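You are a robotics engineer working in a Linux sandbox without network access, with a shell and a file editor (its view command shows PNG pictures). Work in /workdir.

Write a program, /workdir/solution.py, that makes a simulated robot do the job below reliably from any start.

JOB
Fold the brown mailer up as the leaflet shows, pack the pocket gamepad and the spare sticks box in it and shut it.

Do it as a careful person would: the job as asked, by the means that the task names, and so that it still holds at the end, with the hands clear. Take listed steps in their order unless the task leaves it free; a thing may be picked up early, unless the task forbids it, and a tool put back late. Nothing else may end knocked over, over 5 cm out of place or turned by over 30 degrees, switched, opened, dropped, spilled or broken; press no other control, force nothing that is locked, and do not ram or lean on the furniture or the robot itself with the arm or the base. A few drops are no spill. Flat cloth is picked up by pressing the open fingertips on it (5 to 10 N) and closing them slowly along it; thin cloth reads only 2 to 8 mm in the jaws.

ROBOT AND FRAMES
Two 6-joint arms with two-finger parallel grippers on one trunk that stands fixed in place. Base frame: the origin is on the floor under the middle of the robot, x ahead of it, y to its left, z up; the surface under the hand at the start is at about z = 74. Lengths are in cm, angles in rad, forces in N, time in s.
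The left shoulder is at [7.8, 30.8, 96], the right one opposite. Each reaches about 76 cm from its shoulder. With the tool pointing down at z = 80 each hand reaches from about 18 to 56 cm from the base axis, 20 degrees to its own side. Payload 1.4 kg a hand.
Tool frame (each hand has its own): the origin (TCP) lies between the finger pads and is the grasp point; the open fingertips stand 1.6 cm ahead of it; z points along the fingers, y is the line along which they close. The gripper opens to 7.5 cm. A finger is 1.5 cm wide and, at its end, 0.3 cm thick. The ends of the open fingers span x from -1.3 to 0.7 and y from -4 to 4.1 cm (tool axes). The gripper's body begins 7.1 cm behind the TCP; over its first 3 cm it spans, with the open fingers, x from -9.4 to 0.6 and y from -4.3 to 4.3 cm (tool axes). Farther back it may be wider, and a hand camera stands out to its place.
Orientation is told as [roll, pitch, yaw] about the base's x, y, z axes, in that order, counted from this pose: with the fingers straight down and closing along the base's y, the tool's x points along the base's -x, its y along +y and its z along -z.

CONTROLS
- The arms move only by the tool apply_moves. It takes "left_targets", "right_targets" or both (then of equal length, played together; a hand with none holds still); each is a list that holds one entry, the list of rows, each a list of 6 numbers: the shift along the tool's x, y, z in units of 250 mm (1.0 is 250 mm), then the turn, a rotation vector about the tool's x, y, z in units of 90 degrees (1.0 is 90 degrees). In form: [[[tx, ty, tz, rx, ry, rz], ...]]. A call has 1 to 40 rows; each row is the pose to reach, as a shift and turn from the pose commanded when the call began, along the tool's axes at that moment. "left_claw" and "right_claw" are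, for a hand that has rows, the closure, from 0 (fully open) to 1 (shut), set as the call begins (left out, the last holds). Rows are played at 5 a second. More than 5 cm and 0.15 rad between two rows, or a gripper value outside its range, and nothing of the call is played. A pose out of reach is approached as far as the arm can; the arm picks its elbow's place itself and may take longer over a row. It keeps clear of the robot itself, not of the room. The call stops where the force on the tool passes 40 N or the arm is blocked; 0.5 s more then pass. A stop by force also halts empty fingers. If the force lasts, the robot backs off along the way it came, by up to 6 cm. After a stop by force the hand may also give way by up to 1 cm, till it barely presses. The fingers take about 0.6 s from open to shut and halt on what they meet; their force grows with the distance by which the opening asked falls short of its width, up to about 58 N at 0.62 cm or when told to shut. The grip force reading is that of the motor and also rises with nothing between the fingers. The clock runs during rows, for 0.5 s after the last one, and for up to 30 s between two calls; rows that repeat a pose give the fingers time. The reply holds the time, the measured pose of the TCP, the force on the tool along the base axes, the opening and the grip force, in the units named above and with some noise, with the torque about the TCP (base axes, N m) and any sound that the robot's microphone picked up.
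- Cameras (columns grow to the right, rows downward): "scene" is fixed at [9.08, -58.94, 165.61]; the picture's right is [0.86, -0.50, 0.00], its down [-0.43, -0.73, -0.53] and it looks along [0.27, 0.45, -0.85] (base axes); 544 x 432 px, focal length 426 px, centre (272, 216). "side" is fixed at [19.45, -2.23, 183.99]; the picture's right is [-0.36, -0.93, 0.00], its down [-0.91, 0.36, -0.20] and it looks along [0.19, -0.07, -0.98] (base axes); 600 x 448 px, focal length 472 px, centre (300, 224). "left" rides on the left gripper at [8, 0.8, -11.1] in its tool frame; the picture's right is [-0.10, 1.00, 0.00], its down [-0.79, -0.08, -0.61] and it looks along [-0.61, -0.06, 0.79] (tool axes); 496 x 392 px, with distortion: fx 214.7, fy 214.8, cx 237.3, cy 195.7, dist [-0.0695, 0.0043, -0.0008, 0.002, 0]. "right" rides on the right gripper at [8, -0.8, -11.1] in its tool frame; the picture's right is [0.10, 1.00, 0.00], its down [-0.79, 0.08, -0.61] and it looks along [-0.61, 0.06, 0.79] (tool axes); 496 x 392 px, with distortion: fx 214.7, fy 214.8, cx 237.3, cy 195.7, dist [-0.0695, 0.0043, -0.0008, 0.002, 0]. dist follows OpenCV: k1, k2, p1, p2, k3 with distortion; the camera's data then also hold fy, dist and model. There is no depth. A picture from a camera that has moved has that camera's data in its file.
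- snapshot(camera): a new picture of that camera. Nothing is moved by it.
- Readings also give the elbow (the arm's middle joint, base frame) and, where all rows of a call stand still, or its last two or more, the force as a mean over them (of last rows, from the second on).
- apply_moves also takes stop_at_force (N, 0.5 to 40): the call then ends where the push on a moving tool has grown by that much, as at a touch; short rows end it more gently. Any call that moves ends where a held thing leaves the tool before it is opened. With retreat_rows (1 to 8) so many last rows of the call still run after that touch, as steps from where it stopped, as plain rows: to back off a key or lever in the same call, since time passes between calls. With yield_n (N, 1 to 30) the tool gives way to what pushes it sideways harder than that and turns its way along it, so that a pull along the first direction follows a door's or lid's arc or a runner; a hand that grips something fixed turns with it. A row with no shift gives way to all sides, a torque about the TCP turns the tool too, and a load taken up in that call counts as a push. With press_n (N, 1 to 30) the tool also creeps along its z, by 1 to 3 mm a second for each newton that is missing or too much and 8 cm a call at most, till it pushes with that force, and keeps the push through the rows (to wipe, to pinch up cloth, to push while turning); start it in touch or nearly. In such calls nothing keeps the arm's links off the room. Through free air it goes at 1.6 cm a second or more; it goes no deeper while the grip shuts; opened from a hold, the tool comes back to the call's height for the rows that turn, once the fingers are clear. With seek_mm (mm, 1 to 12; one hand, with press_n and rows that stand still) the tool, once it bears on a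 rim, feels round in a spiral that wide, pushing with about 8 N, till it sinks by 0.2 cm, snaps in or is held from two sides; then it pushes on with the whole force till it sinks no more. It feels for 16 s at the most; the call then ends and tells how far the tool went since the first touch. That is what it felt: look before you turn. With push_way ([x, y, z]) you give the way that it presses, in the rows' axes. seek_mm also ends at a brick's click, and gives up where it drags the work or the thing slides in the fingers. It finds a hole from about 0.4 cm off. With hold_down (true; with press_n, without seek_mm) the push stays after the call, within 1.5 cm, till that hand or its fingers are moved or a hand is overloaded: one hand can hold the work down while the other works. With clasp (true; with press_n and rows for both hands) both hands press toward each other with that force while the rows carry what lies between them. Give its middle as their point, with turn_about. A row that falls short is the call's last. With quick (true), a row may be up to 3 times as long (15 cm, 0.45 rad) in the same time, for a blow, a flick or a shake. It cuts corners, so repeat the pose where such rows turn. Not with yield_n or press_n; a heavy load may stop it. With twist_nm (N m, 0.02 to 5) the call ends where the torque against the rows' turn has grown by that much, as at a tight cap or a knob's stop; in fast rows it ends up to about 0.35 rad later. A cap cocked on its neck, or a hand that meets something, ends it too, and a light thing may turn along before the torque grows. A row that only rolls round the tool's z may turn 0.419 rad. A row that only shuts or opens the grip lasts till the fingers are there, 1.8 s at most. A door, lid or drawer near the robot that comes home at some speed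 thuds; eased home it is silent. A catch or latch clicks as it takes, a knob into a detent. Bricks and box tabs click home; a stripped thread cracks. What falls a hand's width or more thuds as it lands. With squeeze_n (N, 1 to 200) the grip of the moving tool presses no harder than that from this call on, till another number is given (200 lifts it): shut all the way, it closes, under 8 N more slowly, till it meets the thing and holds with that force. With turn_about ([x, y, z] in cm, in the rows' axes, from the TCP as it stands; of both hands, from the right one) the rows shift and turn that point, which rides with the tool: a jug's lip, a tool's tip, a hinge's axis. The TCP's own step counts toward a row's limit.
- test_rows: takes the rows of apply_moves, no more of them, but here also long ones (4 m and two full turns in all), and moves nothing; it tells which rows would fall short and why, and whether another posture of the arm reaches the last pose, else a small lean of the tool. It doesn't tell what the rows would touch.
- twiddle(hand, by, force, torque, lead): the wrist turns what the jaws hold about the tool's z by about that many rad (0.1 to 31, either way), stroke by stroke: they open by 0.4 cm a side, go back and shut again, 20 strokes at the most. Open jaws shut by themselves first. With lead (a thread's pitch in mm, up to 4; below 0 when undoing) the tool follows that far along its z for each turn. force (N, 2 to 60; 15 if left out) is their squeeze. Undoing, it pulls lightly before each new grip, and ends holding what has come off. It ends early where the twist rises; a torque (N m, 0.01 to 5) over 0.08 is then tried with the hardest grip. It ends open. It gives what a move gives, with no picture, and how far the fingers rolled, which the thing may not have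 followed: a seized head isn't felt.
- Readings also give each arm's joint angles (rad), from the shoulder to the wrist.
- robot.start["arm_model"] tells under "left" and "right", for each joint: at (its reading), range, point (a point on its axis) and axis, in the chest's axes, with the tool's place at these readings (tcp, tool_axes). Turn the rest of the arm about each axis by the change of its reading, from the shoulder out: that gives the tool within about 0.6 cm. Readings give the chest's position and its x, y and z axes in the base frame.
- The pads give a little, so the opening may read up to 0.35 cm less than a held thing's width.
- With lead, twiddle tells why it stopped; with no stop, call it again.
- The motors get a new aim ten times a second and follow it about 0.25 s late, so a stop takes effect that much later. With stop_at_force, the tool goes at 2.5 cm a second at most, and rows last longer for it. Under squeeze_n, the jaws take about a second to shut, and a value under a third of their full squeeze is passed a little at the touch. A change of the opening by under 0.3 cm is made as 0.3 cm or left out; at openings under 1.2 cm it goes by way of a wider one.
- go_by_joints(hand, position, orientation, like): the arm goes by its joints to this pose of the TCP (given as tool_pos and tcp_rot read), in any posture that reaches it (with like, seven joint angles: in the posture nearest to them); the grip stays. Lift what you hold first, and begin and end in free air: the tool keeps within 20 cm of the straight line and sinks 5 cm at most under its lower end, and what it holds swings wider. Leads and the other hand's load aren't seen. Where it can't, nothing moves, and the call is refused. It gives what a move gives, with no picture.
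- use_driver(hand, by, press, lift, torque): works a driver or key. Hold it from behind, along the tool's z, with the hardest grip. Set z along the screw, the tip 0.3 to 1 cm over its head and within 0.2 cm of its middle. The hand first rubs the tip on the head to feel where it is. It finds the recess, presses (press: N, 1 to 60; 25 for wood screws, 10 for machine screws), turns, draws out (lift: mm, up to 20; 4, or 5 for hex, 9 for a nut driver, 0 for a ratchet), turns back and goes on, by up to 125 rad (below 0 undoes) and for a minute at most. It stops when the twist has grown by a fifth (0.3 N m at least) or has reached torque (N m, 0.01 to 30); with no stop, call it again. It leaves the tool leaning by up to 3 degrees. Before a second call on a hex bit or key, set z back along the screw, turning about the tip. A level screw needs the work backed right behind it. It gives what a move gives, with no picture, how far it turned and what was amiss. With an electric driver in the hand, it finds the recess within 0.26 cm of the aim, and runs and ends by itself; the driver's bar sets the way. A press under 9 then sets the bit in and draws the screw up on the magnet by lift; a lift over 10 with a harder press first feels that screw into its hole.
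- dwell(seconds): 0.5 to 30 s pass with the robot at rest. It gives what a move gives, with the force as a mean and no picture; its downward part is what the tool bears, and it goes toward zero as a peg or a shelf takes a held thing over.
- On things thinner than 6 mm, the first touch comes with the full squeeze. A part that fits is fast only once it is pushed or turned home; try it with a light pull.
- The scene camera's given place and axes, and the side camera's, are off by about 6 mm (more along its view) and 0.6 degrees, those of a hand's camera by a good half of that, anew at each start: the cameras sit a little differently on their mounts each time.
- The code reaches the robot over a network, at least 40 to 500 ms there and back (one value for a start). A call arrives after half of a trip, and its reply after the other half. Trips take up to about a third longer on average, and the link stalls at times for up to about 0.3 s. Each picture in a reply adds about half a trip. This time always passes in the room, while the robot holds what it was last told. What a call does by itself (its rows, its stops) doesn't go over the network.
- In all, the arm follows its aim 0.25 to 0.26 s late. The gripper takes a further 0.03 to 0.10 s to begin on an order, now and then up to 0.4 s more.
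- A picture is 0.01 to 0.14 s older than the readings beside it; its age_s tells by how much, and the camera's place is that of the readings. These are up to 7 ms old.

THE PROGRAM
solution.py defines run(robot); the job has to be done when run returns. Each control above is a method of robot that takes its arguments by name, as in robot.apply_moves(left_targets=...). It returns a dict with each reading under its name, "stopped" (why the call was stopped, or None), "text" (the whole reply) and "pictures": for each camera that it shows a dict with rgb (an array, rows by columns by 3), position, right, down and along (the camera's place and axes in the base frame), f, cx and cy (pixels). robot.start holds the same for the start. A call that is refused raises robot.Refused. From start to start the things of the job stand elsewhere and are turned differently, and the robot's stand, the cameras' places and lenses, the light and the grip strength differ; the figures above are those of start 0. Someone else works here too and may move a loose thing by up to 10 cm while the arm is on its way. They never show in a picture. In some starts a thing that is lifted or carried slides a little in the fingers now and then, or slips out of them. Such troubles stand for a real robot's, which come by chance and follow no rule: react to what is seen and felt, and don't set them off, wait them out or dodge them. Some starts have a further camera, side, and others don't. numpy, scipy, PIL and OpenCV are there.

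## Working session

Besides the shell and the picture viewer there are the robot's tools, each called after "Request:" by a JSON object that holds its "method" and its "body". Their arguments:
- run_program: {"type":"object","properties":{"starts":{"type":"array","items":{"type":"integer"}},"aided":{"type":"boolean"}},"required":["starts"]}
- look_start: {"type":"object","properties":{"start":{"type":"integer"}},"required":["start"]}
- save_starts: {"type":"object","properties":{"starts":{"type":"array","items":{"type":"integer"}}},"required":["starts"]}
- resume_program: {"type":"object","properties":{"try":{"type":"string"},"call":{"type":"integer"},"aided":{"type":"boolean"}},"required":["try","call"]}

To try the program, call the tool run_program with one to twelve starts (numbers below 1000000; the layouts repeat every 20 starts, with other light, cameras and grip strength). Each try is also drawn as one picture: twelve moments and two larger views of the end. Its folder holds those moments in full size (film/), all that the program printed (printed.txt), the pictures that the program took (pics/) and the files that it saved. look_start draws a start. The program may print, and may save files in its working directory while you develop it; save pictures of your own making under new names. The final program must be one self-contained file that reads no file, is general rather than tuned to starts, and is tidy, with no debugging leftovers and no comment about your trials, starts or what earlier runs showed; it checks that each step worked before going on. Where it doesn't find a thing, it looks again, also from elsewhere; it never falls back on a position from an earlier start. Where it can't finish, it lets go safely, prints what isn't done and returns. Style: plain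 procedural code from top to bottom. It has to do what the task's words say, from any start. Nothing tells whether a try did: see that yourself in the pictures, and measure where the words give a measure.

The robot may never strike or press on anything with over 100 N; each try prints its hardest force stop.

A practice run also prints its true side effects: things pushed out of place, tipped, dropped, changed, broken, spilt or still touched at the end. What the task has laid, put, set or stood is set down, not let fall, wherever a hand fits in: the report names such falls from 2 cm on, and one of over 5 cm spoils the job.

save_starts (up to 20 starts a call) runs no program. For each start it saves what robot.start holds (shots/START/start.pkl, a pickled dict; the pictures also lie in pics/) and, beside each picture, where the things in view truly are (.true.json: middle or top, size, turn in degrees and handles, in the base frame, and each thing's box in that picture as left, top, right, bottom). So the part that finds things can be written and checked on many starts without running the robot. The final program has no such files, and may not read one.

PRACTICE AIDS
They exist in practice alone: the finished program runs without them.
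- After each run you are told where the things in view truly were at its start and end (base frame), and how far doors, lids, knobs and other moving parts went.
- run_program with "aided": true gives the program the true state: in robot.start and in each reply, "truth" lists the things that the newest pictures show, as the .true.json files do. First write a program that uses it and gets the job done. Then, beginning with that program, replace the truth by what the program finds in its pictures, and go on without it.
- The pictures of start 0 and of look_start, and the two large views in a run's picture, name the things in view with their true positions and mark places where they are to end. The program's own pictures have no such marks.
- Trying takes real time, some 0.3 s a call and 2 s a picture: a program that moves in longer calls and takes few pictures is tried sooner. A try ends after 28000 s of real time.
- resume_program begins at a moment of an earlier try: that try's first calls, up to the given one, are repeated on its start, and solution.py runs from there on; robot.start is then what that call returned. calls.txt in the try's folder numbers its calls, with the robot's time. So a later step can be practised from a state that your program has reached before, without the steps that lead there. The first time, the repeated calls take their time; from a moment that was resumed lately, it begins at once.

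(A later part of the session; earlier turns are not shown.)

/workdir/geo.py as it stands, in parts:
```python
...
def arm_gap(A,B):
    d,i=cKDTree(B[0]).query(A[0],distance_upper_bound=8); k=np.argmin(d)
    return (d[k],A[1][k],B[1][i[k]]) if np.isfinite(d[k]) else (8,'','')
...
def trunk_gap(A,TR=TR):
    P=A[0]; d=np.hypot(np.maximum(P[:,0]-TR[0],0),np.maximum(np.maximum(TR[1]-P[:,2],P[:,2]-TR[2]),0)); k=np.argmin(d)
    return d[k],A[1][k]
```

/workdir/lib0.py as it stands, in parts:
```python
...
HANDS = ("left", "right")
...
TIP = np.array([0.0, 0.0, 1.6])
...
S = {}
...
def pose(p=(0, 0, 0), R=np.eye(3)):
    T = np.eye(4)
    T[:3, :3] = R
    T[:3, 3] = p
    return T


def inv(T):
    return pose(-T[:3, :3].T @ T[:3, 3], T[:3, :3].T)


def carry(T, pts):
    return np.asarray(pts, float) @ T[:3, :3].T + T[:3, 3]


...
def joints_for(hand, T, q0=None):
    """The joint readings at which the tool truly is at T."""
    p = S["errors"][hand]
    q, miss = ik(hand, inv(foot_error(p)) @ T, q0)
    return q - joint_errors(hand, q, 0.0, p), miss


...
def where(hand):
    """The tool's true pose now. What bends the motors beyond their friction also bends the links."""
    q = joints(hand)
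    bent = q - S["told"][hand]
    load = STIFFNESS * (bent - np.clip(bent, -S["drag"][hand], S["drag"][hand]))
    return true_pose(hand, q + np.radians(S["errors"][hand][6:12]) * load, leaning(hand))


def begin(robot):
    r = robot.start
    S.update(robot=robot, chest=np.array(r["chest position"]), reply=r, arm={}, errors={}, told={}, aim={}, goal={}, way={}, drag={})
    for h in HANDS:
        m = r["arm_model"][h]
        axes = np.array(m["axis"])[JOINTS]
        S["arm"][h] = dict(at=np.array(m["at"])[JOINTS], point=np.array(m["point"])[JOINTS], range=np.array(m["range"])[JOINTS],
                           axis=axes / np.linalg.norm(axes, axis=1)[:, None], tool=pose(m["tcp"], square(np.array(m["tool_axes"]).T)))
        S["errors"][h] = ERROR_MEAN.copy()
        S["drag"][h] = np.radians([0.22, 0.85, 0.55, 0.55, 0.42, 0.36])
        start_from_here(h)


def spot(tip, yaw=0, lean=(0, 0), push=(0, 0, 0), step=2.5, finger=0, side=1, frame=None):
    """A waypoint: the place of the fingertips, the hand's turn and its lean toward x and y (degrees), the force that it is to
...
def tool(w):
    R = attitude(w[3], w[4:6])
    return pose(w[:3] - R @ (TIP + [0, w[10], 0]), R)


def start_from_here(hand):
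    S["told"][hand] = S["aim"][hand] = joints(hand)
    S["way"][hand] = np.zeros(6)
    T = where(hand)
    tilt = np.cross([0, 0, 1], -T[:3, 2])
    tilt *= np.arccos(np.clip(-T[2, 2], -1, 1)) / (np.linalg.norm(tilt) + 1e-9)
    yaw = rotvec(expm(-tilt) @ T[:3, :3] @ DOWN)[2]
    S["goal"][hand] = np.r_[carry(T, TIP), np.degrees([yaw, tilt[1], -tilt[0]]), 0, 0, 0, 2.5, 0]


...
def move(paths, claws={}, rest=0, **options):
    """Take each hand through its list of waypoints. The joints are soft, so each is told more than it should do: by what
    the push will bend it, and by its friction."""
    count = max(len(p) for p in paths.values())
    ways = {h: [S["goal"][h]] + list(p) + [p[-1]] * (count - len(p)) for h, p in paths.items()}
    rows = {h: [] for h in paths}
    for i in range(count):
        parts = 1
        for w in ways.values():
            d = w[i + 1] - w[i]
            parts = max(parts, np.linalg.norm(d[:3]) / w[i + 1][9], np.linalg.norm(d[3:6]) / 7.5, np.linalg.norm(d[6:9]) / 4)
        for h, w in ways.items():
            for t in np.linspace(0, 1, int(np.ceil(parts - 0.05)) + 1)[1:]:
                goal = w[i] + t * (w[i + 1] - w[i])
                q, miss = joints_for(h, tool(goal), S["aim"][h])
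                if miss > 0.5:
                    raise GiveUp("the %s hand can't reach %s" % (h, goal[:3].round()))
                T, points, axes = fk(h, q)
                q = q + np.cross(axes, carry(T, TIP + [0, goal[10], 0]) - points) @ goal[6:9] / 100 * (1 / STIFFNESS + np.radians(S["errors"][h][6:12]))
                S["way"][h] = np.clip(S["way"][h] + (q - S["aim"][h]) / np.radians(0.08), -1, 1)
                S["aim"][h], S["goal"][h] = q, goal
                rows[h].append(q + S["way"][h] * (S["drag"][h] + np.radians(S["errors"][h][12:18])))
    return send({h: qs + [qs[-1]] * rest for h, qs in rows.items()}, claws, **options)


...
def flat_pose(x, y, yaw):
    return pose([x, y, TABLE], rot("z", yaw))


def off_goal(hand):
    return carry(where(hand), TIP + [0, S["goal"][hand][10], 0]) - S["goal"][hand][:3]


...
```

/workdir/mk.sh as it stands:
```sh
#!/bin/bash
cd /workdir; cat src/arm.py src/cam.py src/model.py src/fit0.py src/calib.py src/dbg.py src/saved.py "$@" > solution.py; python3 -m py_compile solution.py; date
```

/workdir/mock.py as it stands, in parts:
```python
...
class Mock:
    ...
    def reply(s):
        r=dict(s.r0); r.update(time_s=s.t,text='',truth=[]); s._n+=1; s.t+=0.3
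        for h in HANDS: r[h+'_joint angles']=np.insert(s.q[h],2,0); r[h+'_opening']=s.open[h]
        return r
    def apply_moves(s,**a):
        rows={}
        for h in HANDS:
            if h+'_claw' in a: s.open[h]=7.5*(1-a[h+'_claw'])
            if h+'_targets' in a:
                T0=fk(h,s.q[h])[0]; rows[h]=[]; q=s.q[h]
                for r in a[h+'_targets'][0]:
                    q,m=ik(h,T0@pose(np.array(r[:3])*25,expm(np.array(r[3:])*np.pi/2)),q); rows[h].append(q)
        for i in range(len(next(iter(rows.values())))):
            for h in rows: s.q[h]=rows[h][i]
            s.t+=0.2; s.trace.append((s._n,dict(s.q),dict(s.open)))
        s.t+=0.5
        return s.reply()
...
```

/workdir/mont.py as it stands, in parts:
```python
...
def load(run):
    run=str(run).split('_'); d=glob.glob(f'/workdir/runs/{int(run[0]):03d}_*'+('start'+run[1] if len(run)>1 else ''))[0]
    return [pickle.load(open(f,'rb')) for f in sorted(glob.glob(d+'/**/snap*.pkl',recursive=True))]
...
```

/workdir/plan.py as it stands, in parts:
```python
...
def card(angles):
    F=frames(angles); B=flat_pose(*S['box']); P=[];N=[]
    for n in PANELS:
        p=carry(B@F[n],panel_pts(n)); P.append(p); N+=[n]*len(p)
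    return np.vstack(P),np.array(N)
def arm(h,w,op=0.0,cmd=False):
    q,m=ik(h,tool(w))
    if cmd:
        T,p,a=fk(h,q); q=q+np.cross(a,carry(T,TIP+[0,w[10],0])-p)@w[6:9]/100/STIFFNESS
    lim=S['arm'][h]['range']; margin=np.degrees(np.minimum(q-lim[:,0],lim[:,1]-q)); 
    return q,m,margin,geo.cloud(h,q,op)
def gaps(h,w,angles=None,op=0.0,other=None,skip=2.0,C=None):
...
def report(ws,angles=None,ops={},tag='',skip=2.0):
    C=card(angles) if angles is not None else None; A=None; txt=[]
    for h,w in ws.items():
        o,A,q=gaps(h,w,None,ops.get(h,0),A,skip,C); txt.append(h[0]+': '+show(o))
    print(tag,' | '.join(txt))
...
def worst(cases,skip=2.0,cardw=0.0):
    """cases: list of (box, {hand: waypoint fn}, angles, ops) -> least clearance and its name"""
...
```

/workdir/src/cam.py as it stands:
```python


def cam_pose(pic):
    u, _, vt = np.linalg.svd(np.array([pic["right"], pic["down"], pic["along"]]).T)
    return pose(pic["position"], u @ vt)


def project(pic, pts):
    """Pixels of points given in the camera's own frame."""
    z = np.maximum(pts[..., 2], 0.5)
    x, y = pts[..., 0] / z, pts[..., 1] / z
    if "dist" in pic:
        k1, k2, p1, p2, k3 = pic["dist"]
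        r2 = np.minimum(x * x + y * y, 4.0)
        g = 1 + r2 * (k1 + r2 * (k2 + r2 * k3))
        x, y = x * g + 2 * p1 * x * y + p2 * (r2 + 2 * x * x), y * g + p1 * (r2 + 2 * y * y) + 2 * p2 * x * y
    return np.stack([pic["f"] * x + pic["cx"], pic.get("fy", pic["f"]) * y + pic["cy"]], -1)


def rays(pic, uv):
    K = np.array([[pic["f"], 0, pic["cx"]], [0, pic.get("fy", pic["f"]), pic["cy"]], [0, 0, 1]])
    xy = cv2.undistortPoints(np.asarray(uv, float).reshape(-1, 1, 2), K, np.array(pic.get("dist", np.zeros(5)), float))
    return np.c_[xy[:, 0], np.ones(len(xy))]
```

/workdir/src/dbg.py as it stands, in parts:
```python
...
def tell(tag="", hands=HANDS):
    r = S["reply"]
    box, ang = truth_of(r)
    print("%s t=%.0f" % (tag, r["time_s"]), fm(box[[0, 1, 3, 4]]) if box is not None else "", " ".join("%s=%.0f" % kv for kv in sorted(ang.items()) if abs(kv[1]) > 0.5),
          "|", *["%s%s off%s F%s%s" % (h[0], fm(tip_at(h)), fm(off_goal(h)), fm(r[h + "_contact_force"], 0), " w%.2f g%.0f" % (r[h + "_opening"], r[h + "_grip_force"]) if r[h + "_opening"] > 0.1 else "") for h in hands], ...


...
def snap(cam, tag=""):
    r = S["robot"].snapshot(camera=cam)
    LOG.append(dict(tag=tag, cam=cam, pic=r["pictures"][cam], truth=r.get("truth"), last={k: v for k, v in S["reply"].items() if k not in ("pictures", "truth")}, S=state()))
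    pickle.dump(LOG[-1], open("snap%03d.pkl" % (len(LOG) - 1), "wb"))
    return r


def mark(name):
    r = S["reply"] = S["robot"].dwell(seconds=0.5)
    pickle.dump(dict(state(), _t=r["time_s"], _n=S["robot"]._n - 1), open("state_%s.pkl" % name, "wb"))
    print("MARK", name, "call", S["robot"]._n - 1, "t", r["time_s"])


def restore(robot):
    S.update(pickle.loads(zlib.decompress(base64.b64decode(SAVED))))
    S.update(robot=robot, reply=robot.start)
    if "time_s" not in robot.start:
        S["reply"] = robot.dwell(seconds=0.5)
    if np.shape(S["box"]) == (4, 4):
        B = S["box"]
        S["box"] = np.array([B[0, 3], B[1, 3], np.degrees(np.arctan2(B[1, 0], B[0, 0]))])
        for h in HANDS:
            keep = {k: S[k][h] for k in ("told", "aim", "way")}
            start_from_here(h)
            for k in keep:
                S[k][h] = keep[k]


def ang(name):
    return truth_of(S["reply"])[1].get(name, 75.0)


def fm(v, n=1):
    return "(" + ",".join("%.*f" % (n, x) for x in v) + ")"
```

```bash
cd /workdir && sed -i "s/r.update(time_s=s.t,text='',truth=\[\])/r.update(time_s=s.t,text='',truth=[dict(name='brown mailer',centre=[32.8,-.5,74],yaw=-87,tilt=0)])/; s/if h+'_claw' in a: s.open\[h\]=7.5\*(1-a\[h+'_claw'\])/if h+'_claw' in a: s.open[h]=7.5*(1-a[h+'_claw']) if a.get('squeeze_n',200)>100 or a[h+'_claw']<1 else getattr(P,'MOCK_W',6.9)/" mock.py && cat > src/e8.py <<'E'


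def dirs(a):
    return np.cos(np.radians(a)), np.sin(np.radians(a))


def run(robot):
    restore(robot)
    L = ["left"]
    def st(z, roll=3, N=0, w=7.5, step=2.5):
        return spot((4.55, 11.6, z), -90, (roll, 0), (0, 0, -N), step, finger=-w / 2)
    def say(tag):
        T = inv(flat_pose(*S["box"])) @ where("left"); w = S["reply"]["left_opening"]
        tell(tag + " out" + fm(carry(T, TIP + [0, w / 2, 0]), 2) + " in" + fm(carry(T, TIP - [0, w / 2, 0]), 2), L)
    move({"left": [st(5), st(1.3)]}); snap("left"); say("over")
    move({"left": [st(0.4, step=0.4), st(0.3, 3.5, N=20)]})
    snap("left"); say("down")
    move({"left": [st(0.3, 3.5, 20, w=7.2)]}, {"left": 1}, rest=5, squeeze_n=9)
    say("squeeze")
    w = 7.0
    for a in (2, 0, -3, -8, -15, -25, -35, -45):
        move({"left": [st(0.3, a, 20, w)]})
        say("roll %d" % a)
        if S["reply"]["left_opening"] < 5.5:
            break
    snap("left")
    mark("a")
E
./mk.sh src/e8.py && python3 mock.py
```

```text
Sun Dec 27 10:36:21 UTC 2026
mock ok: time 19 calls 17
left min [ 0.24  0.11  1.5  -0.18  1.54 -0.91] max [0.89 0.97 2.42 0.94 2.01 0.1 ]
right min [0.19 0.04 2.11 0.98 1.57 0.19] max [0.19 0.04 2.11 0.98 1.57 0.19]
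  NEAR (4, 'left table') (-0.1, 'f2+1')
  NEAR (13, 'left table') (0.1, 'f2-1')
  NEAR (14, 'left table') (-2.2, 'f2-1')
```

Request:
{"method": "resume_program", "body": {"try": "005_start12", "call": 41, "aided": true}}

```text
start 12: the program ran to its end; ended at 65 s after 15 calls; force stops 0; side effects: pk mailer left back ear is still touched; pk mailer left side is still touched; picture: runs/023_start12/film.png
truly, at the start (base frame, cm): brown mailer middle [32.8, -0.5, 74.1], turned -87.0 degrees; pocket gamepad middle [43.8, 21.8, 74.8], turned -158.0 degrees; brown mailer inside top [33.2, -0.5, 74.3], turned -87.0 degrees; spare sticks box middle [45.4, -32.0, 75.0], turned -119.0 degrees; brown mailer right wall top middle [33.5, -17.0, 74.1], turned to 0.0 degrees (shut 90.0, open 0.0); brown mailer right inner wall middle [33.6, -20.4, 74.1], turned to 0.0 degrees (shut 90.0, open 0.0); brown mailer left wall top middle [32.0, 15.9, 74.1], turned to 0.0 degrees (shut 90.0, open 0.0); brown mailer right outer wall middle [33.3, -13.5, 74.1], turned to -0.0 degrees (shut 90.0, open 0.0); brown mailer left inner wall middle [31.9, 19.4, 74.1], turned to 0.0 degrees (shut 90.0, open 0.0); brown mailer left outer wall middle [32.2, 12.5, 74.1], turned to -0.0 degrees (shut 90.0, open 0.0); brown mailer left back ear middle [40.9, 11.8, 74.1], turned to 0.0 degrees (shut 90.0, open 0.0); brown mailer right back ear middle [41.9, -12.1, 74.1], turned to 0.0 degrees (shut 90.0, open 0.0); brown mailer right front ear middle [24.6, -12.9, 74.1], turned to -0.0 degrees (shut 90.0, open 0.0); brown mailer left front ear middle [23.6, 11.1, 74.1], turned to -0.0 degrees (shut 90.0, open 0.0); brown mailer left lid wing middle [49.8, 11.3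, 74.1], turned to 0.0 degrees (shut 90.0, open 0.0); brown mailer right lid wing middle [50.7, -10.8, 74.1], turned to 0.0 degrees (shut 90.0, open 0.0)
truly, at the end (base frame, cm): brown mailer middle [32.3, -0.6, 74.6], turned -88.0 degrees; pocket gamepad middle [43.8, 21.8, 74.8], turned -158.0 degrees; brown mailer inside top [32.7, -0.5, 74.7], turned -88.0 degrees; spare sticks box middle [45.4, -32.0, 75.0], turned -119.0 degrees; brown mailer left back ear middle [39.2, 11.7, 76.6], turned to 15.3 degrees (shut 90.0, open 0.0); brown mailer left outer wall middle [31.8, 12.4, 74.1], turned to 2.7 degrees (shut 90.0, open 0.0); brown mailer left wall top middle [31.7, 15.9, 74.2], turned to 0.5 degrees (shut 90.0, open 0.0); brown mailer left lid wing middle [46.0, 11.3, 82.4], turned to -0.0 degrees (shut 90.0, open 0.0); brown mailer left inner wall middle [31.6, 19.3, 74.2], turned to 0.0 degrees (shut 90.0, open 0.0); brown mailer back wall middle [40.2, -0.2, 76.8], turned to 44.9 degrees (shut 90.0, open 0.0); brown mailer lid middle [46.3, 0.3, 82.9], turned to -0.4 degrees (shut 90.0, open 0.0); brown mailer right inner wall middle [33.0, -20.4, 75.5], turned to -0.0 degrees (shut 90.0, open 0.0); brown mailer left front ear middle [23.2, 11.1, 74.2], turned to 2.5 degrees (shut 90.0, open 0.0); brown mailer right wall top middle [32.9, -17.0, 75.4], turned to -0.0 degrees (shut 90.0, open 0.0); brown mailer right outer wall middle [32.8, -13.5, 75.2], turned to -0.0 degrees (shut 90.0, open 0.0); brown mailer right front ear middle [24.1, -12.9, 75.2], turned to -0.0 degrees (shut 90.0, open 0.0)
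truly, parts that move: brown mailer right wall top turns from 90 (shut) to 0 (open) degrees: 0 at the start, 0 to 0 on the way, -0 at the end; brown mailer right inner wall turns from 90 (shut) to 0 (open) degrees: 0 at the start, 0 to 0 on the way, -0 at the end; brown mailer left wall top turns from 90 (shut) to 0 (open) degrees: 0 at the start, 0 to 0.5 on the way, 0.5 at the end; brown mailer right outer wall turns from 90 (shut) to 0 (open) degrees: -0 at the start, -0 to -0 on the way, -0 at the end; brown mailer left inner wall turns from 90 (shut) to 0 (open) degrees: 0 at the start, 0 to 0 on the way, 0 at the end; brown mailer left outer wall turns from 90 (shut) to 0 (open) degrees: -0 at the start, -0 to 2.7 on the way, 2.7 at the end; brown mailer left back ear turns from 90 (shut) to 0 (open) degrees: 0 at the start, 0 to 19.6 on the way, 15.3 at the end; brown mailer right back ear turns from 90 (shut) to 0 (open) degrees: 0 at the start, 0 to 0 on the way, 0 at the end
over out(11.84,11.61,0.99) in(4.37,11.55,1.43) t=48 (32.8,-0.5,3.0,0.0)  | l(4.4,11.6,1.4) off(-0.2,-0.1,0.1) F(0,1,2) w7.49 g0
down out(11.72,11.57,-0.10) in(4.31,11.55,0.28) t=51 (32.8,-0.5,3.0,0.0)  | l(4.3,11.5,0.3) off(-0.3,-0.1,-0.0) F(-4,-2,28) w7.42 g0
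squeeze out(11.68,11.62,-0.09) in(4.72,11.60,0.18) t=53 (32.8,-0.5,2.0,0.0)  | l(4.6,11.6,0.2) off(0.1,0.0,-0.1) F(0,-0,22) w6.96 g6
roll 2 out(11.64,11.51,0.09) in(4.68,11.50,0.25) t=54 (32.8,-0.5,2.0,0.0) back=1 backL=1 | l(4.7,11.5,0.2) off(0.1,-0.1,-0.1) F(4,-2,23) w6.96 g6
roll 0 out(11.66,11.57,0.25) in(4.73,11.54,0.22) t=56 (32.8,-0.5,2.0,0.0) back=3 backL=2 | l(4.7,11.5,0.2) off(0.1,-0.1,-0.1) F(4,-2,23) w6.93 g12
roll -3 out(11.52,11.64,0.51) in(4.63,11.61,0.17) t=57 (32.8,-0.5,2.0,0.0) back=5 backL=5 | l(4.6,11.6,0.2) off(0.0,0.0,-0.1) F(4,-3,23) w6.90 g11
roll -8 out(11.50,11.62,1.15) in(4.71,11.58,0.21) t=58 (32.8,-0.5,2.0,0.0) back=10 backL=9 | l(4.6,11.6,0.2) off(0.1,-0.0,-0.1) F(4,-1,25) w6.86 g9
roll -15 out(11.32,11.57,1.93) in(4.71,11.53,0.21) t=58 (32.8,-0.5,2.0,0.0) back=16 backL=14 | l(4.6,11.5,0.2) off(0.1,-0.1,-0.1) F(4,-2,23) w6.83 g7
roll -25 out(10.76,11.56,3.11) in(4.69,11.52,0.28) t=60 (32.8,-0.5,2.0,1.0) back=28 backL=18 | l(4.6,11.5,0.2) off(0.0,-0.1,-0.1) F(4,-2,23) w6.70 g9
roll -35 out(9.99,11.52,4.07) in(4.65,11.46,0.32) t=62 (32.8,-0.5,2.0,1.0) back=39 backL=20 frontL=1 outerL=1 | l(4.5,11.5,0.2) off(-0.1,-0.2,-0.1) F(1,-1,23) w6.53 g7
roll -45 out(9.10,11.70,4.34) in(5.18,11.57,0.23) t=64 (32.4,-0.6,2.0,2.0) back=45 backL=17 frontL=2 outerL=2 | l(4.7,11.6,-0.2) off(0.2,-0.0,-0.5) F(-0,-1,24) w5.68 g4
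MARK a call 15 t 65.3
```

```bash
cd /workdir && python3 - <<'E'
import json,glob
for s in range(20):
    names={}
    for f in glob.glob(f'shots/{s}/**/*.true.json',recursive=True):
        d=json.load(open(f))
        if isinstance(d,dict): d=d.get('things',d.get('truth',d))
        for t in d: names[t['name']]=t
    if s==0: print([n for n in names if 'mailer' not in n]); print({k:v for k,v in names['brown mailer'].items()})
    o=[]
    for n,t in names.items():
        if n in('brown mailer','pocket gamepad','spare sticks box','duster') or 'leaf' in n or 'easel' in n:
            o.append('%s(%.0f,%.0f,%.0f)'%(n.split()[-1][:4],t['centre'][0],t['centre'][1],t.get('yaw',0)+(90 if 'mail' in n else 0)))
    print(s,*sorted(o))
E
cat t/lay.py; python3 t/lay.py
```

```text
['pocket gamepad', 'spare sticks box', 'battery cell', 'inner parts tray', 'lower shell', 'speaker', 'rumble motor', 'direction pad']
{'name': 'brown mailer', 'centre': [34.0, -6.4, 74.1], 'size': [19.6, 11.3, 0.3], 'yaw': -78.0, 'tilt': 0, 'foot_top_z': [74.0, 74.3], 'box': [-28, 129, 70, 207]}
0 box(49,-38,-107) game(47,15,-161) mail(34,-6,12)
1 box(54,-32,-121) game(50,25,-104) mail(38,-2,-25)
2 box(41,-21,-69) game(42,35,82) mail(27,10,-13)
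3 box(53,-31,-73) game(52,28,0) mail(33,-3,-9)
4 box(50,-18,-78) game(54,39,122) mail(37,8,-5)
5 box(51,-30,-90) game(53,24,139) mail(35,-4,9)
6 box(55,-34,-104) game(49,24,-87) mail(36,-0,-13)
7 box(42,-27,-122) game(39,29,-94) mail(24,4,-7)
8 box(45,-37,-70) dust(60,21,0) game(45,20,141) mail(30,-8,12)
9 box(54,-34,-108) game(54,24,72) mail(33,-2,23)
10 box(48,-12,-97) game(45,40,-54) mail(34,17,7)
11 box(46,-38,-86) game(47,22,4) mail(29,-5,-27)
12 box(45,-32,-119) game(44,22,-158) mail(33,-0,3)
13 box(55,-22,-82) game(54,26,118) mail(41,5,-4)
14 box(49,-22,-83) game(49,26,-73) mail(32,6,-10)
15 box(44,-28,-105) game(43,25,-94) mail(28,-1,32)
16 box(58,-20,-87) game(57,39,-34) mail(42,11,-19)
17 box(48,-12,-92) game(48,32,142) mail(28,13,1)
18 box(47,-27,-96) game(44,31,-162) mail(28,1,-35)
19 box(51,-18,-86) game(50,32,-11) mail(33,7,6)
import sys; sys.path.insert(0,'/workdir')
import pickle,json,numpy as np,cv2,mont
from lib0 import *
ims=[]
for n in range(20):
    st=pickle.load(open(f'shots/{n}/start.pkl','rb')); pic=st['pictures']['side']
    k=3.6
    xs=85-np.arange(int(80*k))/k; ys=50-np.arange(int(100*k))/k
    P=np.stack(np.broadcast_arrays(xs[:,None],ys[None,:],74.0),-1)
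    uv=project(pic,carry(inv(cam_pose(pic)),P.reshape(-1,3))).reshape(len(xs),len(ys),2).astype(np.float32)
    im=cv2.remap(pic['rgb'][:,:,::-1],uv[...,0]-.5,uv[...,1]-.5,cv2.INTER_LINEAR)
    for x in (15,35,55,75): cv2.line(im,(0,int((85-x)*k)),(im.shape[1],int((85-x)*k)),(0,255,0),1)
    for y in (-25,0,25): cv2.line(im,(int((50-y)*k),0),(int((50-y)*k),im.shape[0]),(0,255,0),1)
    T={}
    for c in ('side','scene'):
        for t in json.load(open(f'shots/{n}/pics/000_{c}.true.json'))['things']: T[t['name']]=t
    b=T['brown mailer']; g=T.get('pocket gamepad'); s=T.get('spare sticks box')
    B=flat_pose(*b['centre'][:2],b['yaw']+90)
    print(n,b['centre'][:2],b['yaw']+90,'pad',g and (g['centre'][:2],g['yaw'],carry(inv(B),g['centre'])[:2].round(0)),'sticks',s and (s['centre'][:2],s['yaw'],carry(inv(B),s['centre'])[:2].round(0)))
    cv2.putText(im,str(n),(5,22),0,0.8,(0,255,255),2); ims.append(im)
mont.mont(ims,5)
0 [34.0, -6.4] 12.0 pad ([46.7, 14.8], -161.0, array([17., 18.])) sticks ([49.3, -37.7], -107.0, array([  8., -34.]))
1 [38.1, -2.0] -25.0 pad ([49.6, 25.4], -104.0, array([-1., 30.])) sticks ([53.9, -32.0], -121.0, array([ 27., -21.]))
2 [27.3, 9.7] -13.0 pad ([41.6, 34.6], 82.0, array([ 8., 27.])) sticks ([40.7, -21.1], -69.0, array([ 20., -27.]))
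3 [32.8, -2.6] -9.0 pad ([52.0, 27.9], 0.0, array([14., 33.])) sticks ([52.6, -31.2], -73.0, array([ 24., -25.]))
4 [36.6, 8.2] -5.0 pad ([54.1, 38.7], 122.0, array([15., 32.])) sticks ([49.7, -18.0], -78.0, array([ 15., -25.]))
5 [34.6, -3.9] 9.0 pad ([52.9, 24.1], 139.0, array([22., 25.])) sticks ([51.3, -30.2], -90.0, array([ 12., -29.]))
6 [35.6, -0.5] -13.0 pad ([49.4, 23.7], -87.0, array([ 8., 27.])) sticks ([54.7, -34.4], -104.0, array([ 26., -29.]))
7 [24.5, 4.5] -7.0 pad ([39.0, 28.8], -94.0, array([11., 26.])) sticks ([42.5, -26.8], -122.0, array([ 22., -29.]))
8 [30.5, -8.3] 12.0 pad ([45.3, 20.2], 141.0, array([20., 25.])) sticks ([45.1, -37.2], -70.0, array([  8., -31.]))
9 [33.0, -2.5] 23.0 pad ([54.3, 24.2], 72.0, array([30., 16.])) sticks ([53.6, -34.3], -108.0, array([  7., -37.]))
10 [34.0, 16.7] 7.0 pad ([45.3, 39.8], -54.0, array([14., 22.])) sticks ([47.5, -12.3], -97.0, array([ 10., -30.]))
11 [29.2, -4.8] -27.0 pad ([46.8, 22.1], 4.0, array([ 3., 32.])) sticks ([45.8, -38.5], -86.0, array([ 30., -22.]))
12 [32.8, -0.5] 3.0 pad ([43.8, 21.8], -158.0, array([12., 22.])) sticks ([45.4, -32.0], -119.0, array([ 11., -32.]))
13 [40.9, 4.9] -4.0 pad ([54.0, 25.6], 118.0, array([12., 22.])) sticks ([54.8, -21.9], -82.0, array([ 16., -26.]))
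14 [32.4, 6.5] -10.0 pad ([48.9, 26.4], -73.0, array([13., 22.])) sticks ([49.4, -21.7], -83.0, array([ 22., -25.]))
15 [28.4, -1.4] 32.0 pad ([43.1, 25.2], -94.0, array([27., 15.])) sticks ([43.7, -27.6], -105.0, array([ -1., -30.]))
16 [42.1, 11.4] -19.0 pad ([57.1, 39.0], -34.0, array([ 5., 31.])) sticks ([58.4, -20.0], -87.0, array([ 26., -24.]))
17 [28.5, 13.4] 1.0 pad ([48.2, 31.8], 142.0, array([20., 18.])) sticks ([47.9, -12.1], -92.0, array([ 19., -26.]))
18 [28.4, 1.3] -35.0 pad ([43.6, 31.4], -162.0, array([-5., 33.])) sticks ([47.0, -27.1], -96.0, array([ 32., -13.]))
19 [33.3, 7.1] 6.0 pad ([50.5, 32.4], -11.0, array([20., 23.])) sticks ([51.0, -17.7], -86.0, array([ 15., -27.]))
```

View /workdir/t/a.png

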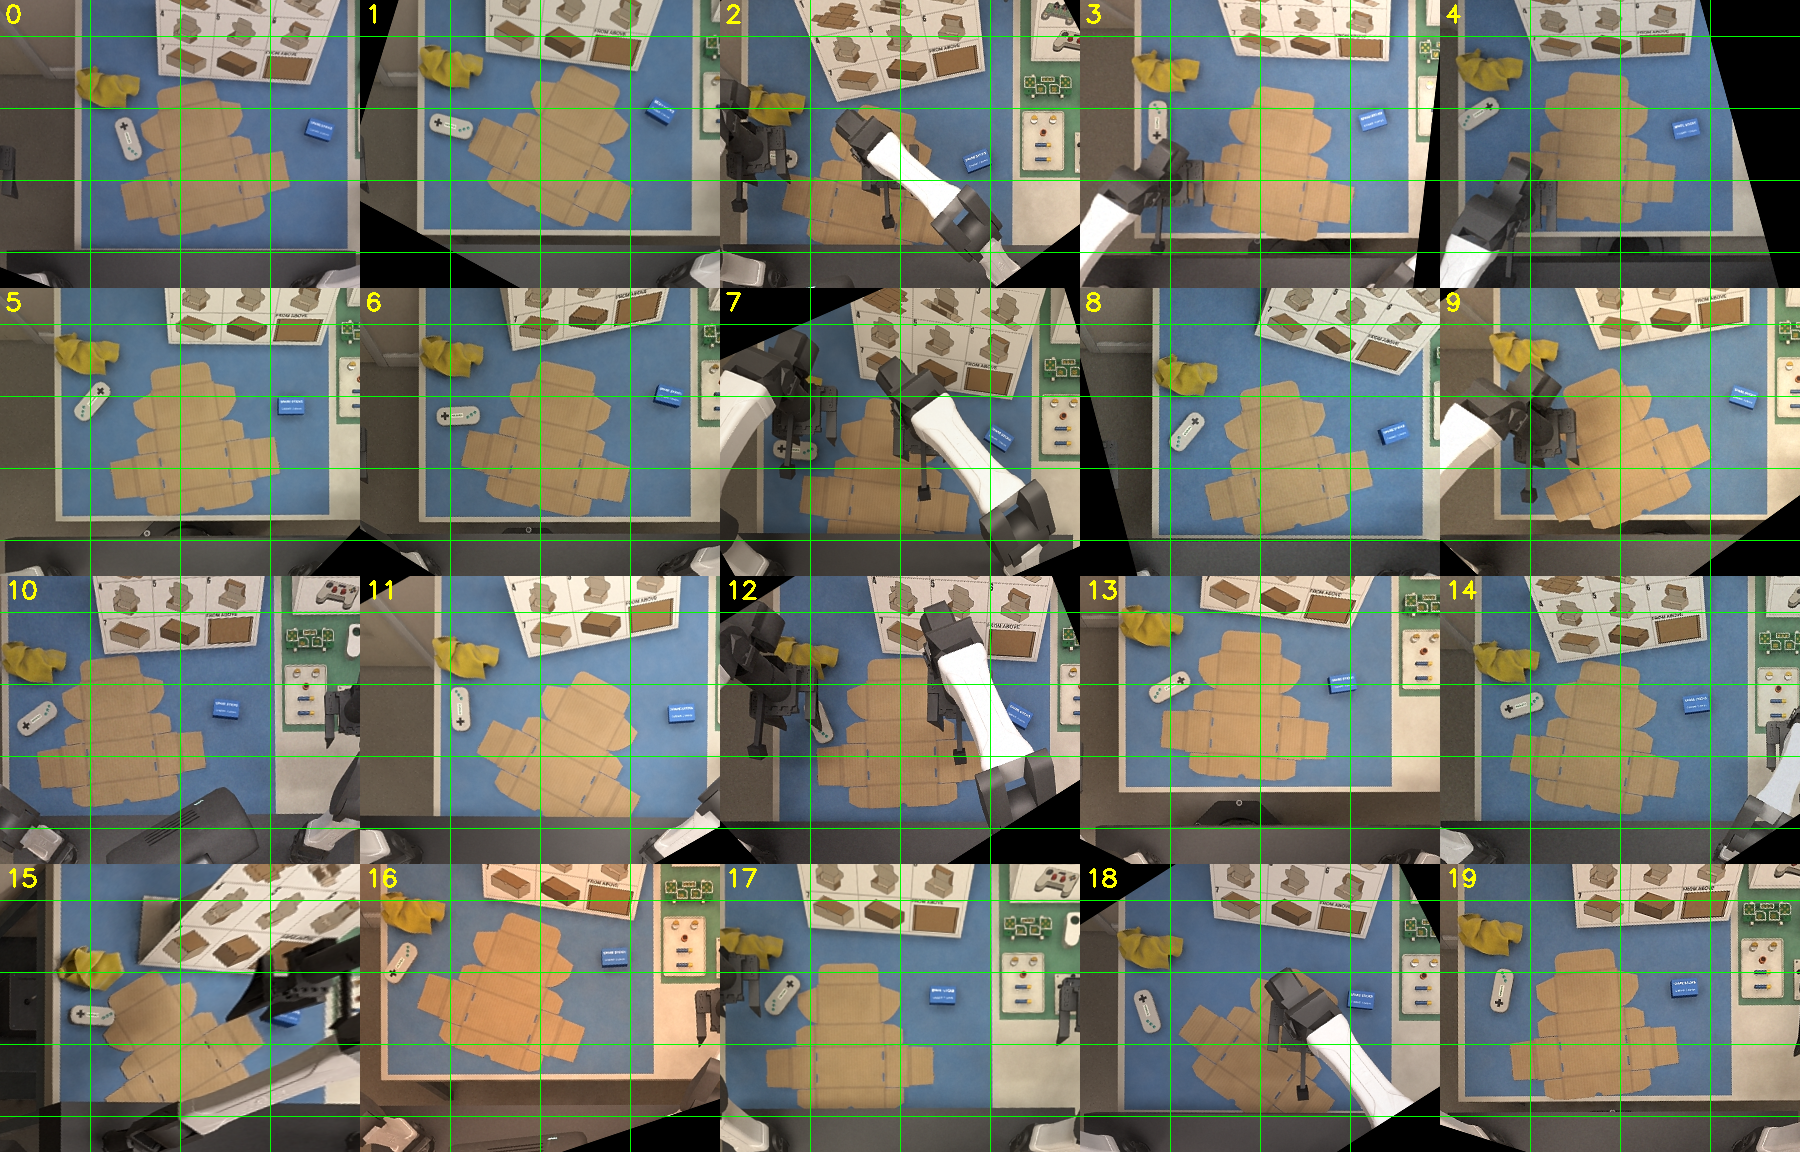

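```bash
cd /workdir && python3 - <<'E'
s=open('src/arm.py').read()
s=s.replace("aim={}, goal={}, way={}, drag={})","aim={}, goal={}, way={}, drag={}, trim={})")
s=s.replace('''    S["way"][hand] = np.zeros(6)
    T = where(hand)''','''    S["way"][hand] = np.zeros(6)
    S["trim"][hand] = np.zeros(3)
    T = where(hand)''')
s=s.replace('''    S["way"][hand] = np.zeros(6)
    S["goal"][hand] = w''','''    S["way"][hand] = np.zeros(6)
    S["trim"][hand] = np.zeros(3)
    S["goal"][hand] = w''')
s=s.replace('''q, miss = joints_for(h, tool(goal), S["aim"][h])''','''q, miss = joints_for(h, pose(S["trim"][h]) @ tool(goal), S["aim"][h])''')
s+='''

def trim(hand):
    """Make up, from now on, for what the free hand falls short of its goal."""
    S["trim"][hand] = np.clip(S["trim"][hand] - off_goal(hand), -0.8, 0.8)


def claw(width):
    return float(np.clip(1 - width / 7.5, 0, 1))


def opening(hand):
    return S["reply"][hand + "_opening"]


def dirs(deg):
    return np.cos(np.radians(deg)), np.sin(np.radians(deg))
'''
open('src/arm.py','w').write(s)
s=open('src/dbg.py').read()
s=s.replace('''    S.update(robot=robot, reply=robot.start)
''','''    S.update(robot=robot, reply=robot.start)
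    S.setdefault("trim", {h: np.zeros(3) for h in HANDS})
''')
open('src/dbg.py','w').write(s)
s=open('plan.py').read()
s=s.replace("def dirs(a): return np.cos(np.radians(a)), np.sin(np.radians(a))\n","")
open('plan.py','w').write(s)
E
cat src/arm.py src/cam.py src/model.py src/fit0.py src/calib.py > lib0.py
cat > t/p1.py <<'E'
import sys; sys.path.insert(0,'/workdir')
from plan import *
def st(z, roll=3, N=0, w=7.5): return spot((4.55, 11.6, z), -90, (roll, 0), (0, 0, -N), finger=-w / 2)
def hook(a,roll,F=0,depth=1.2):
    c,s=dirs(a); cr,sr=dirs(roll)
    return spot((5.66+5.9*c-depth*sr,11.6,0.15+5.9*s-depth*cr),-90,(roll,0),(-F,0,0),finger=3.5)
for x in (24.5,30,35):
    S['box']=np.array([x,2,0.])
    hold=spot((0.5,-3,0.3),90,(-3,-30),(0,0,-16))
    for tag,w,a in (('st0',st(.3,3,16),0),('st25',st(.3,-25,16,6.8),28),('st30',st(.3,-30,16,6.8),43),('h55',hook(55,-30,5),55),('h75',hook(75,-30,3),75),('h90',hook(90,-32,3),90)):
        f=worst([({'left':w,'right':hold},card({'back':a}),{'left':7.0})])
        report({'left':w,'right':hold},{'back':a},{'left':7.0},'%s %s %.1f %s'%(x,tag,f[0],f[1]))
E
python3 t/p1.py
```

```text
24.5 st0 0.6 r cmdtrunk plate l: card 1.7 f0+1/back | r: card 1.4 f0+1/floor arms 1.7 f2-1/plate
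24.5 st25 0.6 r cmdtrunk plate l: card 1.6 f0-1/outerL | r: card 1.4 f0+1/floor arms -0.9 j6/j6
24.5 st30 0.6 r cmdtrunk plate l: table 2.9 f1-1 card 1.2 f0+1/wingL | r: card 1.4 f0+1/floor arms -0.7 j6/j6
24.5 h55 0.6 r cmdtrunk plate l: card 0.6 f0+1/back | r: card 1.4 f0+1/floor arms -0.3 j6/j6
24.5 h75 0.3 l card f0+1/wingL l: card 0.3 f0+1/wingL | r: card 1.4 f0+1/floor arms 0.4 j6/j6
24.5 h90 -0.1 r card j6/tuck l: card 0.1 f0+1/wingL | r: card -0.1 j6/tuck arms 0.2 f2-1/f2+1
30 st0 1.4 r card f0+1/floor l: card 1.7 f0+1/back | r: card 1.4 f0+1/floor arms 1.7 f2-1/plate
30 st25 1.4 r card f0+1/floor l: card 1.6 f0-1/outerL | r: card 1.4 f0+1/floor arms -0.5 j6/j6
30 st30 1.2 l card f0+1/wingL l: table 2.9 f1-1 card 1.2 f0+1/wingL | r: card 1.4 f0+1/floor arms -0.3 j6/j6
30 h55 0.6 l card f0+1/back l: card 0.6 f0+1/back | r: card 1.4 f0+1/floor arms 0.2 j6/j6
30 h75 0.3 l card f0+1/wingL l: card 0.3 f0+1/wingL | r: card 1.4 f0+1/floor arms 0.6 f2+1/plate
30 h90 -0.1 r card j6/tuck l: card 0.1 f0+1/wingL | r: card -0.1 j6/tuck arms 0.3 f2-1/f2+1
35 st0 1.4 r card f0+1/floor l: card 1.7 f0+1/back | r: card 1.4 f0+1/floor arms 1.7 f2-1/plate
35 st25 1.4 r card f0+1/floor l: card 1.6 f0-1/outerL | r: card 1.4 f0+1/floor arms 0.2 j6/j6
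35 st30 1.2 l card f0+1/wingL l: table 2.9 f1-1 card 1.2 f0+1/wingL | r: card 1.4 f0+1/floor arms 0.2 j6/j6
35 h55 0.6 l card f0+1/back l: card 0.6 f0+1/back | r: card 1.4 f0+1/floor arms 0.6 f2-1/plate
35 h75 0.3 l card f0+1/wingL l: card 0.3 f0+1/wingL | r: card 1.4 f0+1/floor arms 0.6 f2+1/plate
35 h90 -0.1 r card j6/tuck l: card 0.1 f0+1/wingL | r: card -0.1 j6/tuck arms 0.2 f2-1/f2+1
```

```bash
cd /workdir && cat > t/p1.py <<'E'
import sys; sys.path.insert(0,'/workdir')
from plan import *
def st(z, roll=3, N=0, w=7.5): return spot((4.55, 11.6, z), -90, (roll, 8), (0, 0, -N), finger=-w / 2)
def hook(a,roll,F=0,depth=1.2):
    c,s=dirs(a); cr,sr=dirs(roll)
    return spot((5.66+5.9*c-depth*sr,11.6,0.15+5.9*s-depth*cr),-90,(roll,8),(-F,0,0),finger=3.5)
for x in (24.5,35):
  for H in ((0.5,-4,90,-3,-32),(0,-5,70,-5,-32),(-1,-5,60,-3,-30),(0.5,-5,80,-6,-35)):
    S['box']=np.array([x,2,0.])
    hold=spot((*H[:2],0.3),H[2],H[3:],(0,0,-16)); out=[]
    for tag,w,a in (('st0',st(.3,3,16),0),('st30',st(.3,-30,16,6.8),43),('h90',hook(90,-32,3),90)):
        C=card({'back':a}); o,A,q=gaps('left',w,None,7.0,None,2,C); o2,_,_=gaps('right',hold,None,0,A,4,C)
        Ac=arm('right',hold,0,True)[3]; Al=arm('left',w,7,True)[3]
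        out.append('arms %.1f/%.1f card %.1f'%(o2['arms'][0],geo.arm_gap(Ac,Al)[0]-1,o2['card'][0]))
    print(x,H,'trunk %.1f/%.1f'%(o2['trunk'][0],geo.trunk_gap(Ac)[0]),out)
E
python3 t/p1.py
```

```text
24.5 (0.5, -4, 90, -3, -32) trunk 4.7/1.4 ['arms 3.1/7.0 card 3.2', 'arms 2.8/6.3 card 3.2', 'arms 2.7/6.2 card -0.1']
24.5 (0, -5, 70, -5, -32) trunk 4.0/0.6 ['arms 4.4/7.0 card 3.1', 'arms 4.2/7.0 card 3.1', 'arms 3.9/7.0 card -0.1']
24.5 (-1, -5, 60, -3, -30) trunk 1.7/0.0 ['arms 4.0/7.0 card 3.2', 'arms 4.0/7.0 card 3.2', 'arms 3.6/7.0 card -0.1']
24.5 (0.5, -5, 80, -6, -35) trunk 4.4/0.8 ['arms 4.9/7.0 card 3.1', 'arms 4.8/7.0 card 3.1', 'arms 4.3/7.0 card -0.1']
35 (0.5, -4, 90, -3, -32) trunk 15.2/11.0 ['arms 3.1/7.0 card 3.2', 'arms 3.4/7.0 card 3.2', 'arms 2.7/6.6 card -0.1']
35 (0, -5, 70, -5, -32) trunk 14.5/10.2 ['arms 4.4/7.0 card 3.1', 'arms 4.2/7.0 card 3.1', 'arms 3.9/7.0 card -0.1']
35 (-1, -5, 60, -3, -30) trunk 12.2/8.7 ['arms 4.0/7.0 card 3.2', 'arms 4.0/7.0 card 3.2', 'arms 3.6/6.9 card -0.1']
35 (0.5, -5, 80, -6, -35) trunk 14.9/10.4 ['arms 4.9/7.0 card 3.1', 'arms 4.8/7.0 card 3.1', 'arms 4.3/7.0 card -0.1']
```

```bash
cd /workdir && cat > src/e8.py <<'E'


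def run(robot):
    restore(robot)
    L = ["left"]
    def hold(z, N=0, step=2.5):
        return spot((0.8, -4.5, z), 90, (-5, -33), (0, 0, -N), step)
    def st(z, roll=3, N=0, w=7.5, step=2.5):
        return spot((4.55, 11.6, z), -90, (roll, 8), (0, 0, -N), step, finger=-w / 2)
    def hook(a, roll, F, w, depth=1.1):
        c, s = dirs(a); cr, sr = dirs(roll)
        return spot((5.66 + 5.9 * c - depth * sr, 11.6, 0.15 + 5.9 * s - depth * cr), -90, (roll, 8), (-F, 0, 0), 1.0, finger=w / 2)
    def say(tag):
        T = inv(flat_pose(*S["box"])) @ where("left"); w = S["reply"]["left_opening"]
        tell(tag + " out" + fm(carry(T, TIP + [0, w / 2, 0]), 2) + " in" + fm(carry(T, TIP - [0, w / 2, 0]), 2), L)
    move({"left": [st(5), st(1.3)], "right": [hold(5), hold(1.3)]}, {"right": 1}); snap("left"); say("over")
    trim("left"); trim("right")
    move({"left": [st(0.4, step=0.4), st(0.3, 3.5, N=16)], "right": [hold(0.5, step=0.4), hold(0.4, 15)]}); say("down"); tell("", ["right"])
    move({"left": [st(0.3, 3.5, 16, w=7.0)]}, {"left": 1}, rest=4, squeeze_n=9)
    move({"left": [st(0.3, a, 16, 6.9) for a in (0, -4, -10, -20, -30)]}); say("one")
    if ang("back") < 20:
        return
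    move({"left": [st(0.3, -30, 16, 7.1), st(0.3, 0, 16, 7.1)]}, {"left": claw(7.2)}); say("unrolled")
    snap("left")
    move({"left": [st(0.3, 0, 16, w=6.9)]}, {"left": 1}, rest=4); say("again")
    move({"left": [st(0.3, -30, 16, 6.7)]}); say("two")
    mark("two")
    if ang("back") < 30:
        return
    w = opening("left")
    a0 = 42
    move({"left": [hook(a0, -30, 5, w)]}, {"left": claw(w + 0.3)}, squeeze_n=200); say("hook")
    for a, F in ((52, 4), (65, 3.5), (78, 3), (88, 3)):
        move({"left": [hook(a, -30, F, w + 0.3)]}); say("hook %d" % a)
    snap("left")
    mark("up")
    move({"left": [hook(65, -30, 0, w + 0.3), hook(42, -30, 0, w + 0.3), hook(42, -30, 0, w + 0.3, -3)]}); say("free")
    snap("left")
    mark("a")
E
./mk.sh src/e8.py && python3 mock.py
```

```text
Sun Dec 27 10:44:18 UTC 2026
mock ok: time 29 calls 22
left min [ 0.23  0.1   1.62 -0.03  1.46 -0.98] max [0.76 0.88 2.34 0.94 1.86 0.11]
right min [ 0.23  0.08  2.1  -0.    1.11 -0.97] max [0.62 0.6  2.29 0.93 1.52 0.1 ]
```

Request:
{"method": "resume_program", "body": {"try": "005_start12", "call": 41, "aided": true}}

```text
start 12: the program ran to its end; ended at 55 s after 5 calls; force stops 0; side effects: pk mailer is still touched; pk mailer left side is still touched; picture: runs/024_start12/film.png
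truly, at the start (base frame, cm): brown mailer middle [32.8, -0.5, 74.1], turned -87.0 degrees; pocket gamepad middle [43.8, 21.8, 74.8], turned -158.0 degrees; brown mailer inside top [33.2, -0.5, 74.3], turned -87.0 degrees; spare sticks box middle [45.4, -32.0, 75.0], turned -119.0 degrees; brown mailer right wall top middle [33.5, -17.0, 74.1], turned to 0.0 degrees (shut 90.0, open 0.0); brown mailer right inner wall middle [33.6, -20.4, 74.1], turned to 0.0 degrees (shut 90.0, open 0.0); brown mailer left wall top middle [32.0, 15.9, 74.1], turned to 0.0 degrees (shut 90.0, open 0.0); brown mailer right outer wall middle [33.3, -13.5, 74.1], turned to -0.0 degrees (shut 90.0, open 0.0); brown mailer left inner wall middle [31.9, 19.4, 74.1], turned to 0.0 degrees (shut 90.0, open 0.0); brown mailer left outer wall middle [32.2, 12.5, 74.1], turned to -0.0 degrees (shut 90.0, open 0.0); brown mailer left back ear middle [40.9, 11.8, 74.1], turned to 0.0 degrees (shut 90.0, open 0.0); brown mailer right back ear middle [41.9, -12.1, 74.1], turned to 0.0 degrees (shut 90.0, open 0.0); brown mailer right front ear middle [24.6, -12.9, 74.1], turned to -0.0 degrees (shut 90.0, open 0.0); brown mailer left front ear middle [23.6, 11.1, 74.1], turned to -0.0 degrees (shut 90.0, open 0.0); brown mailer left lid wing middle [49.8, 11.3, 74.1], turned to 0.0 degrees (shut 90.0, open 0.0); brown mailer right lid wing middle [50.7, -10.8, 74.1], turned to 0.0 degrees (shut 90.0, open 0.0)
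truly, at the end (base frame, cm): brown mailer middle [32.8, -0.5, 74.1], turned -87.0 degrees; pocket gamepad middle [43.8, 21.8, 74.8], turned -158.0 degrees; brown mailer inside top [33.2, -0.5, 74.3], turned -87.0 degrees; spare sticks box middle [45.4, -32.0, 75.0], turned -119.0 degrees; brown mailer left back ear middle [40.9, 11.8, 74.2], turned to 0.8 degrees (shut 90.0, open 0.0); brown mailer left outer wall middle [32.2, 12.5, 74.1], turned to -0.0 degrees (shut 90.0, open 0.0); brown mailer left wall top middle [32.0, 15.9, 74.1], turned to 0.3 degrees (shut 90.0, open 0.0); brown mailer right outer wall middle [33.3, -13.5, 74.1], turned to 0.0 degrees (shut 90.0, open 0.0); brown mailer left inner wall middle [31.9, 19.4, 74.2], turned to -0.0 degrees (shut 90.0, open 0.0); brown mailer back wall middle [41.6, -0.1, 74.1], turned to 0.0 degrees (shut 90.0, open 0.0); brown mailer right back ear middle [41.9, -12.1, 74.2], turned to 0.0 degrees (shut 90.0, open 0.0); brown mailer front wall middle [24.0, -0.9, 74.2], turned to 0.0 degrees (shut 90.0, open 0.0); brown mailer right wall top middle [33.5, -17.0, 74.2], turned to -0.0 degrees (shut 90.0, open 0.0); brown mailer right front ear middle [24.6, -12.9, 74.2], turned to 0.0 degrees (shut 90.0, open 0.0); brown mailer left lid wing middle [49.7, 11.3, 74.2], turned to 0.0 degrees (shut 90.0, open 0.0); brown mailer right inner wall middle [33.6, -20.4, 74.2], turned to -0.0 degrees (shut 90.0, open 0.0)
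truly, parts that move: brown mailer right wall top turns from 90 (shut) to 0 (open) degrees: 0 at the start, 0 to 0 on the way, -0 at the end; brown mailer right inner wall turns from 90 (shut) to 0 (open) degrees: 0 at the start, 0 to 0 on the way, -0 at the end; brown mailer left wall top turns from 90 (shut) to 0 (open) degrees: 0 at the start, 0 to 0.3 on the way, 0.3 at the end; brown mailer right outer wall turns from 90 (shut) to 0 (open) degrees: -0 at the start, -0 to -0 on the way, 0 at the end; brown mailer left inner wall turns from 90 (shut) to 0 (open) degrees: 0 at the start, 0 to 0 on the way, -0 at the end; brown mailer left outer wall turns from 90 (shut) to 0 (open) degrees: -0 at the start, -0 to -0 on the way, -0 at the end; brown mailer left back ear turns from 90 (shut) to 0 (open) degrees: 0 at the start, 0 to 0.8 on the way, 0.8 at the end; brown mailer right back ear turns from 90 (shut) to 0 (open) degrees: 0 at the start, 0 to 0 on the way, 0 at the end
over out(11.88,11.58,0.84) in(4.40,11.59,1.25) t=48 (32.8,-0.5,3.0,0.0)  | l(4.4,11.6,1.3) off(-0.2,-0.0,-0.0) F(-1,1,2) w7.49 g0
down out(11.65,11.79,-0.02) in(4.25,11.85,0.46) t=51 (32.7,-0.5,3.0,0.0)  | l(4.2,11.9,0.5) off(-0.4,0.2,0.2) F(-4,-2,22) w7.42 g0
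 t=51 (32.7,-0.5,3.0,0.0)  | r(0.5,-4.7,0.4) off(-0.3,-0.2,0.0) F(0,-1,27)
one out(8.20,11.85,1.93) in(5.47,11.75,0.46) t=55 (32.7,-0.5,3.0,0.0) backL=1 | l(3.8,11.7,-0.4) off(-0.8,0.1,-0.7) F(-0,-3,16) w3.10 g0
```

```bash
cd /workdir && python3 - <<'E'
s=open('src/e8.py').read()
a=s.index('    move({"left": [st(5), st(1.3)]'); b=s.index('    if ang("back") < 20')
s=s[:a]+'''    move({"left": [st(5, 0), st(1.0, 0)], "right": [hold(5), hold(1.3)]}, {"right": 1}); snap("left"); say("over")
    trim("left"); trim("right")
    move({"left": [st(0.3, 0, step=0.3), st(0.3, 0, N=16)], "right": [hold(0.5, step=0.4), hold(0.4, 15)]}); say("down")
    move({"left": [st(0.3, 2, 16)]}); say("roll 2")
    move({"left": [st(0.3, 4, 16)]}); say("roll 4")
    snap("left")
    move({"left": [st(0.3, 4, 16, w=7.0)]}, {"left": 1}, rest=4, squeeze_n=10); say("squeeze")
    move({"left": [st(0.3, a, 16, 6.9) for a in (3, 2, 1, 0, -1, -2)]}); say("begun")
    move({"left": [st(0.3, a, 16, 6.9) for a in (-4, -6, -9, -12, -16, -20, -25, -30)]}); say("one")
'''+s[b:]
open('src/e8.py','w').write(s)
E
./mk.sh src/e8.py && python3 mock.py
```

```text
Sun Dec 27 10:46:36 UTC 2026
mock ok: time 33 calls 26
left min [ 0.23  0.09  1.65 -0.03  1.46 -0.98] max [0.76 0.89 2.34 0.94 1.86 0.11]
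right min [ 0.23  0.08  2.1  -0.    1.11 -0.97] max [0.62 0.6  2.29 0.93 1.52 0.1 ]
```

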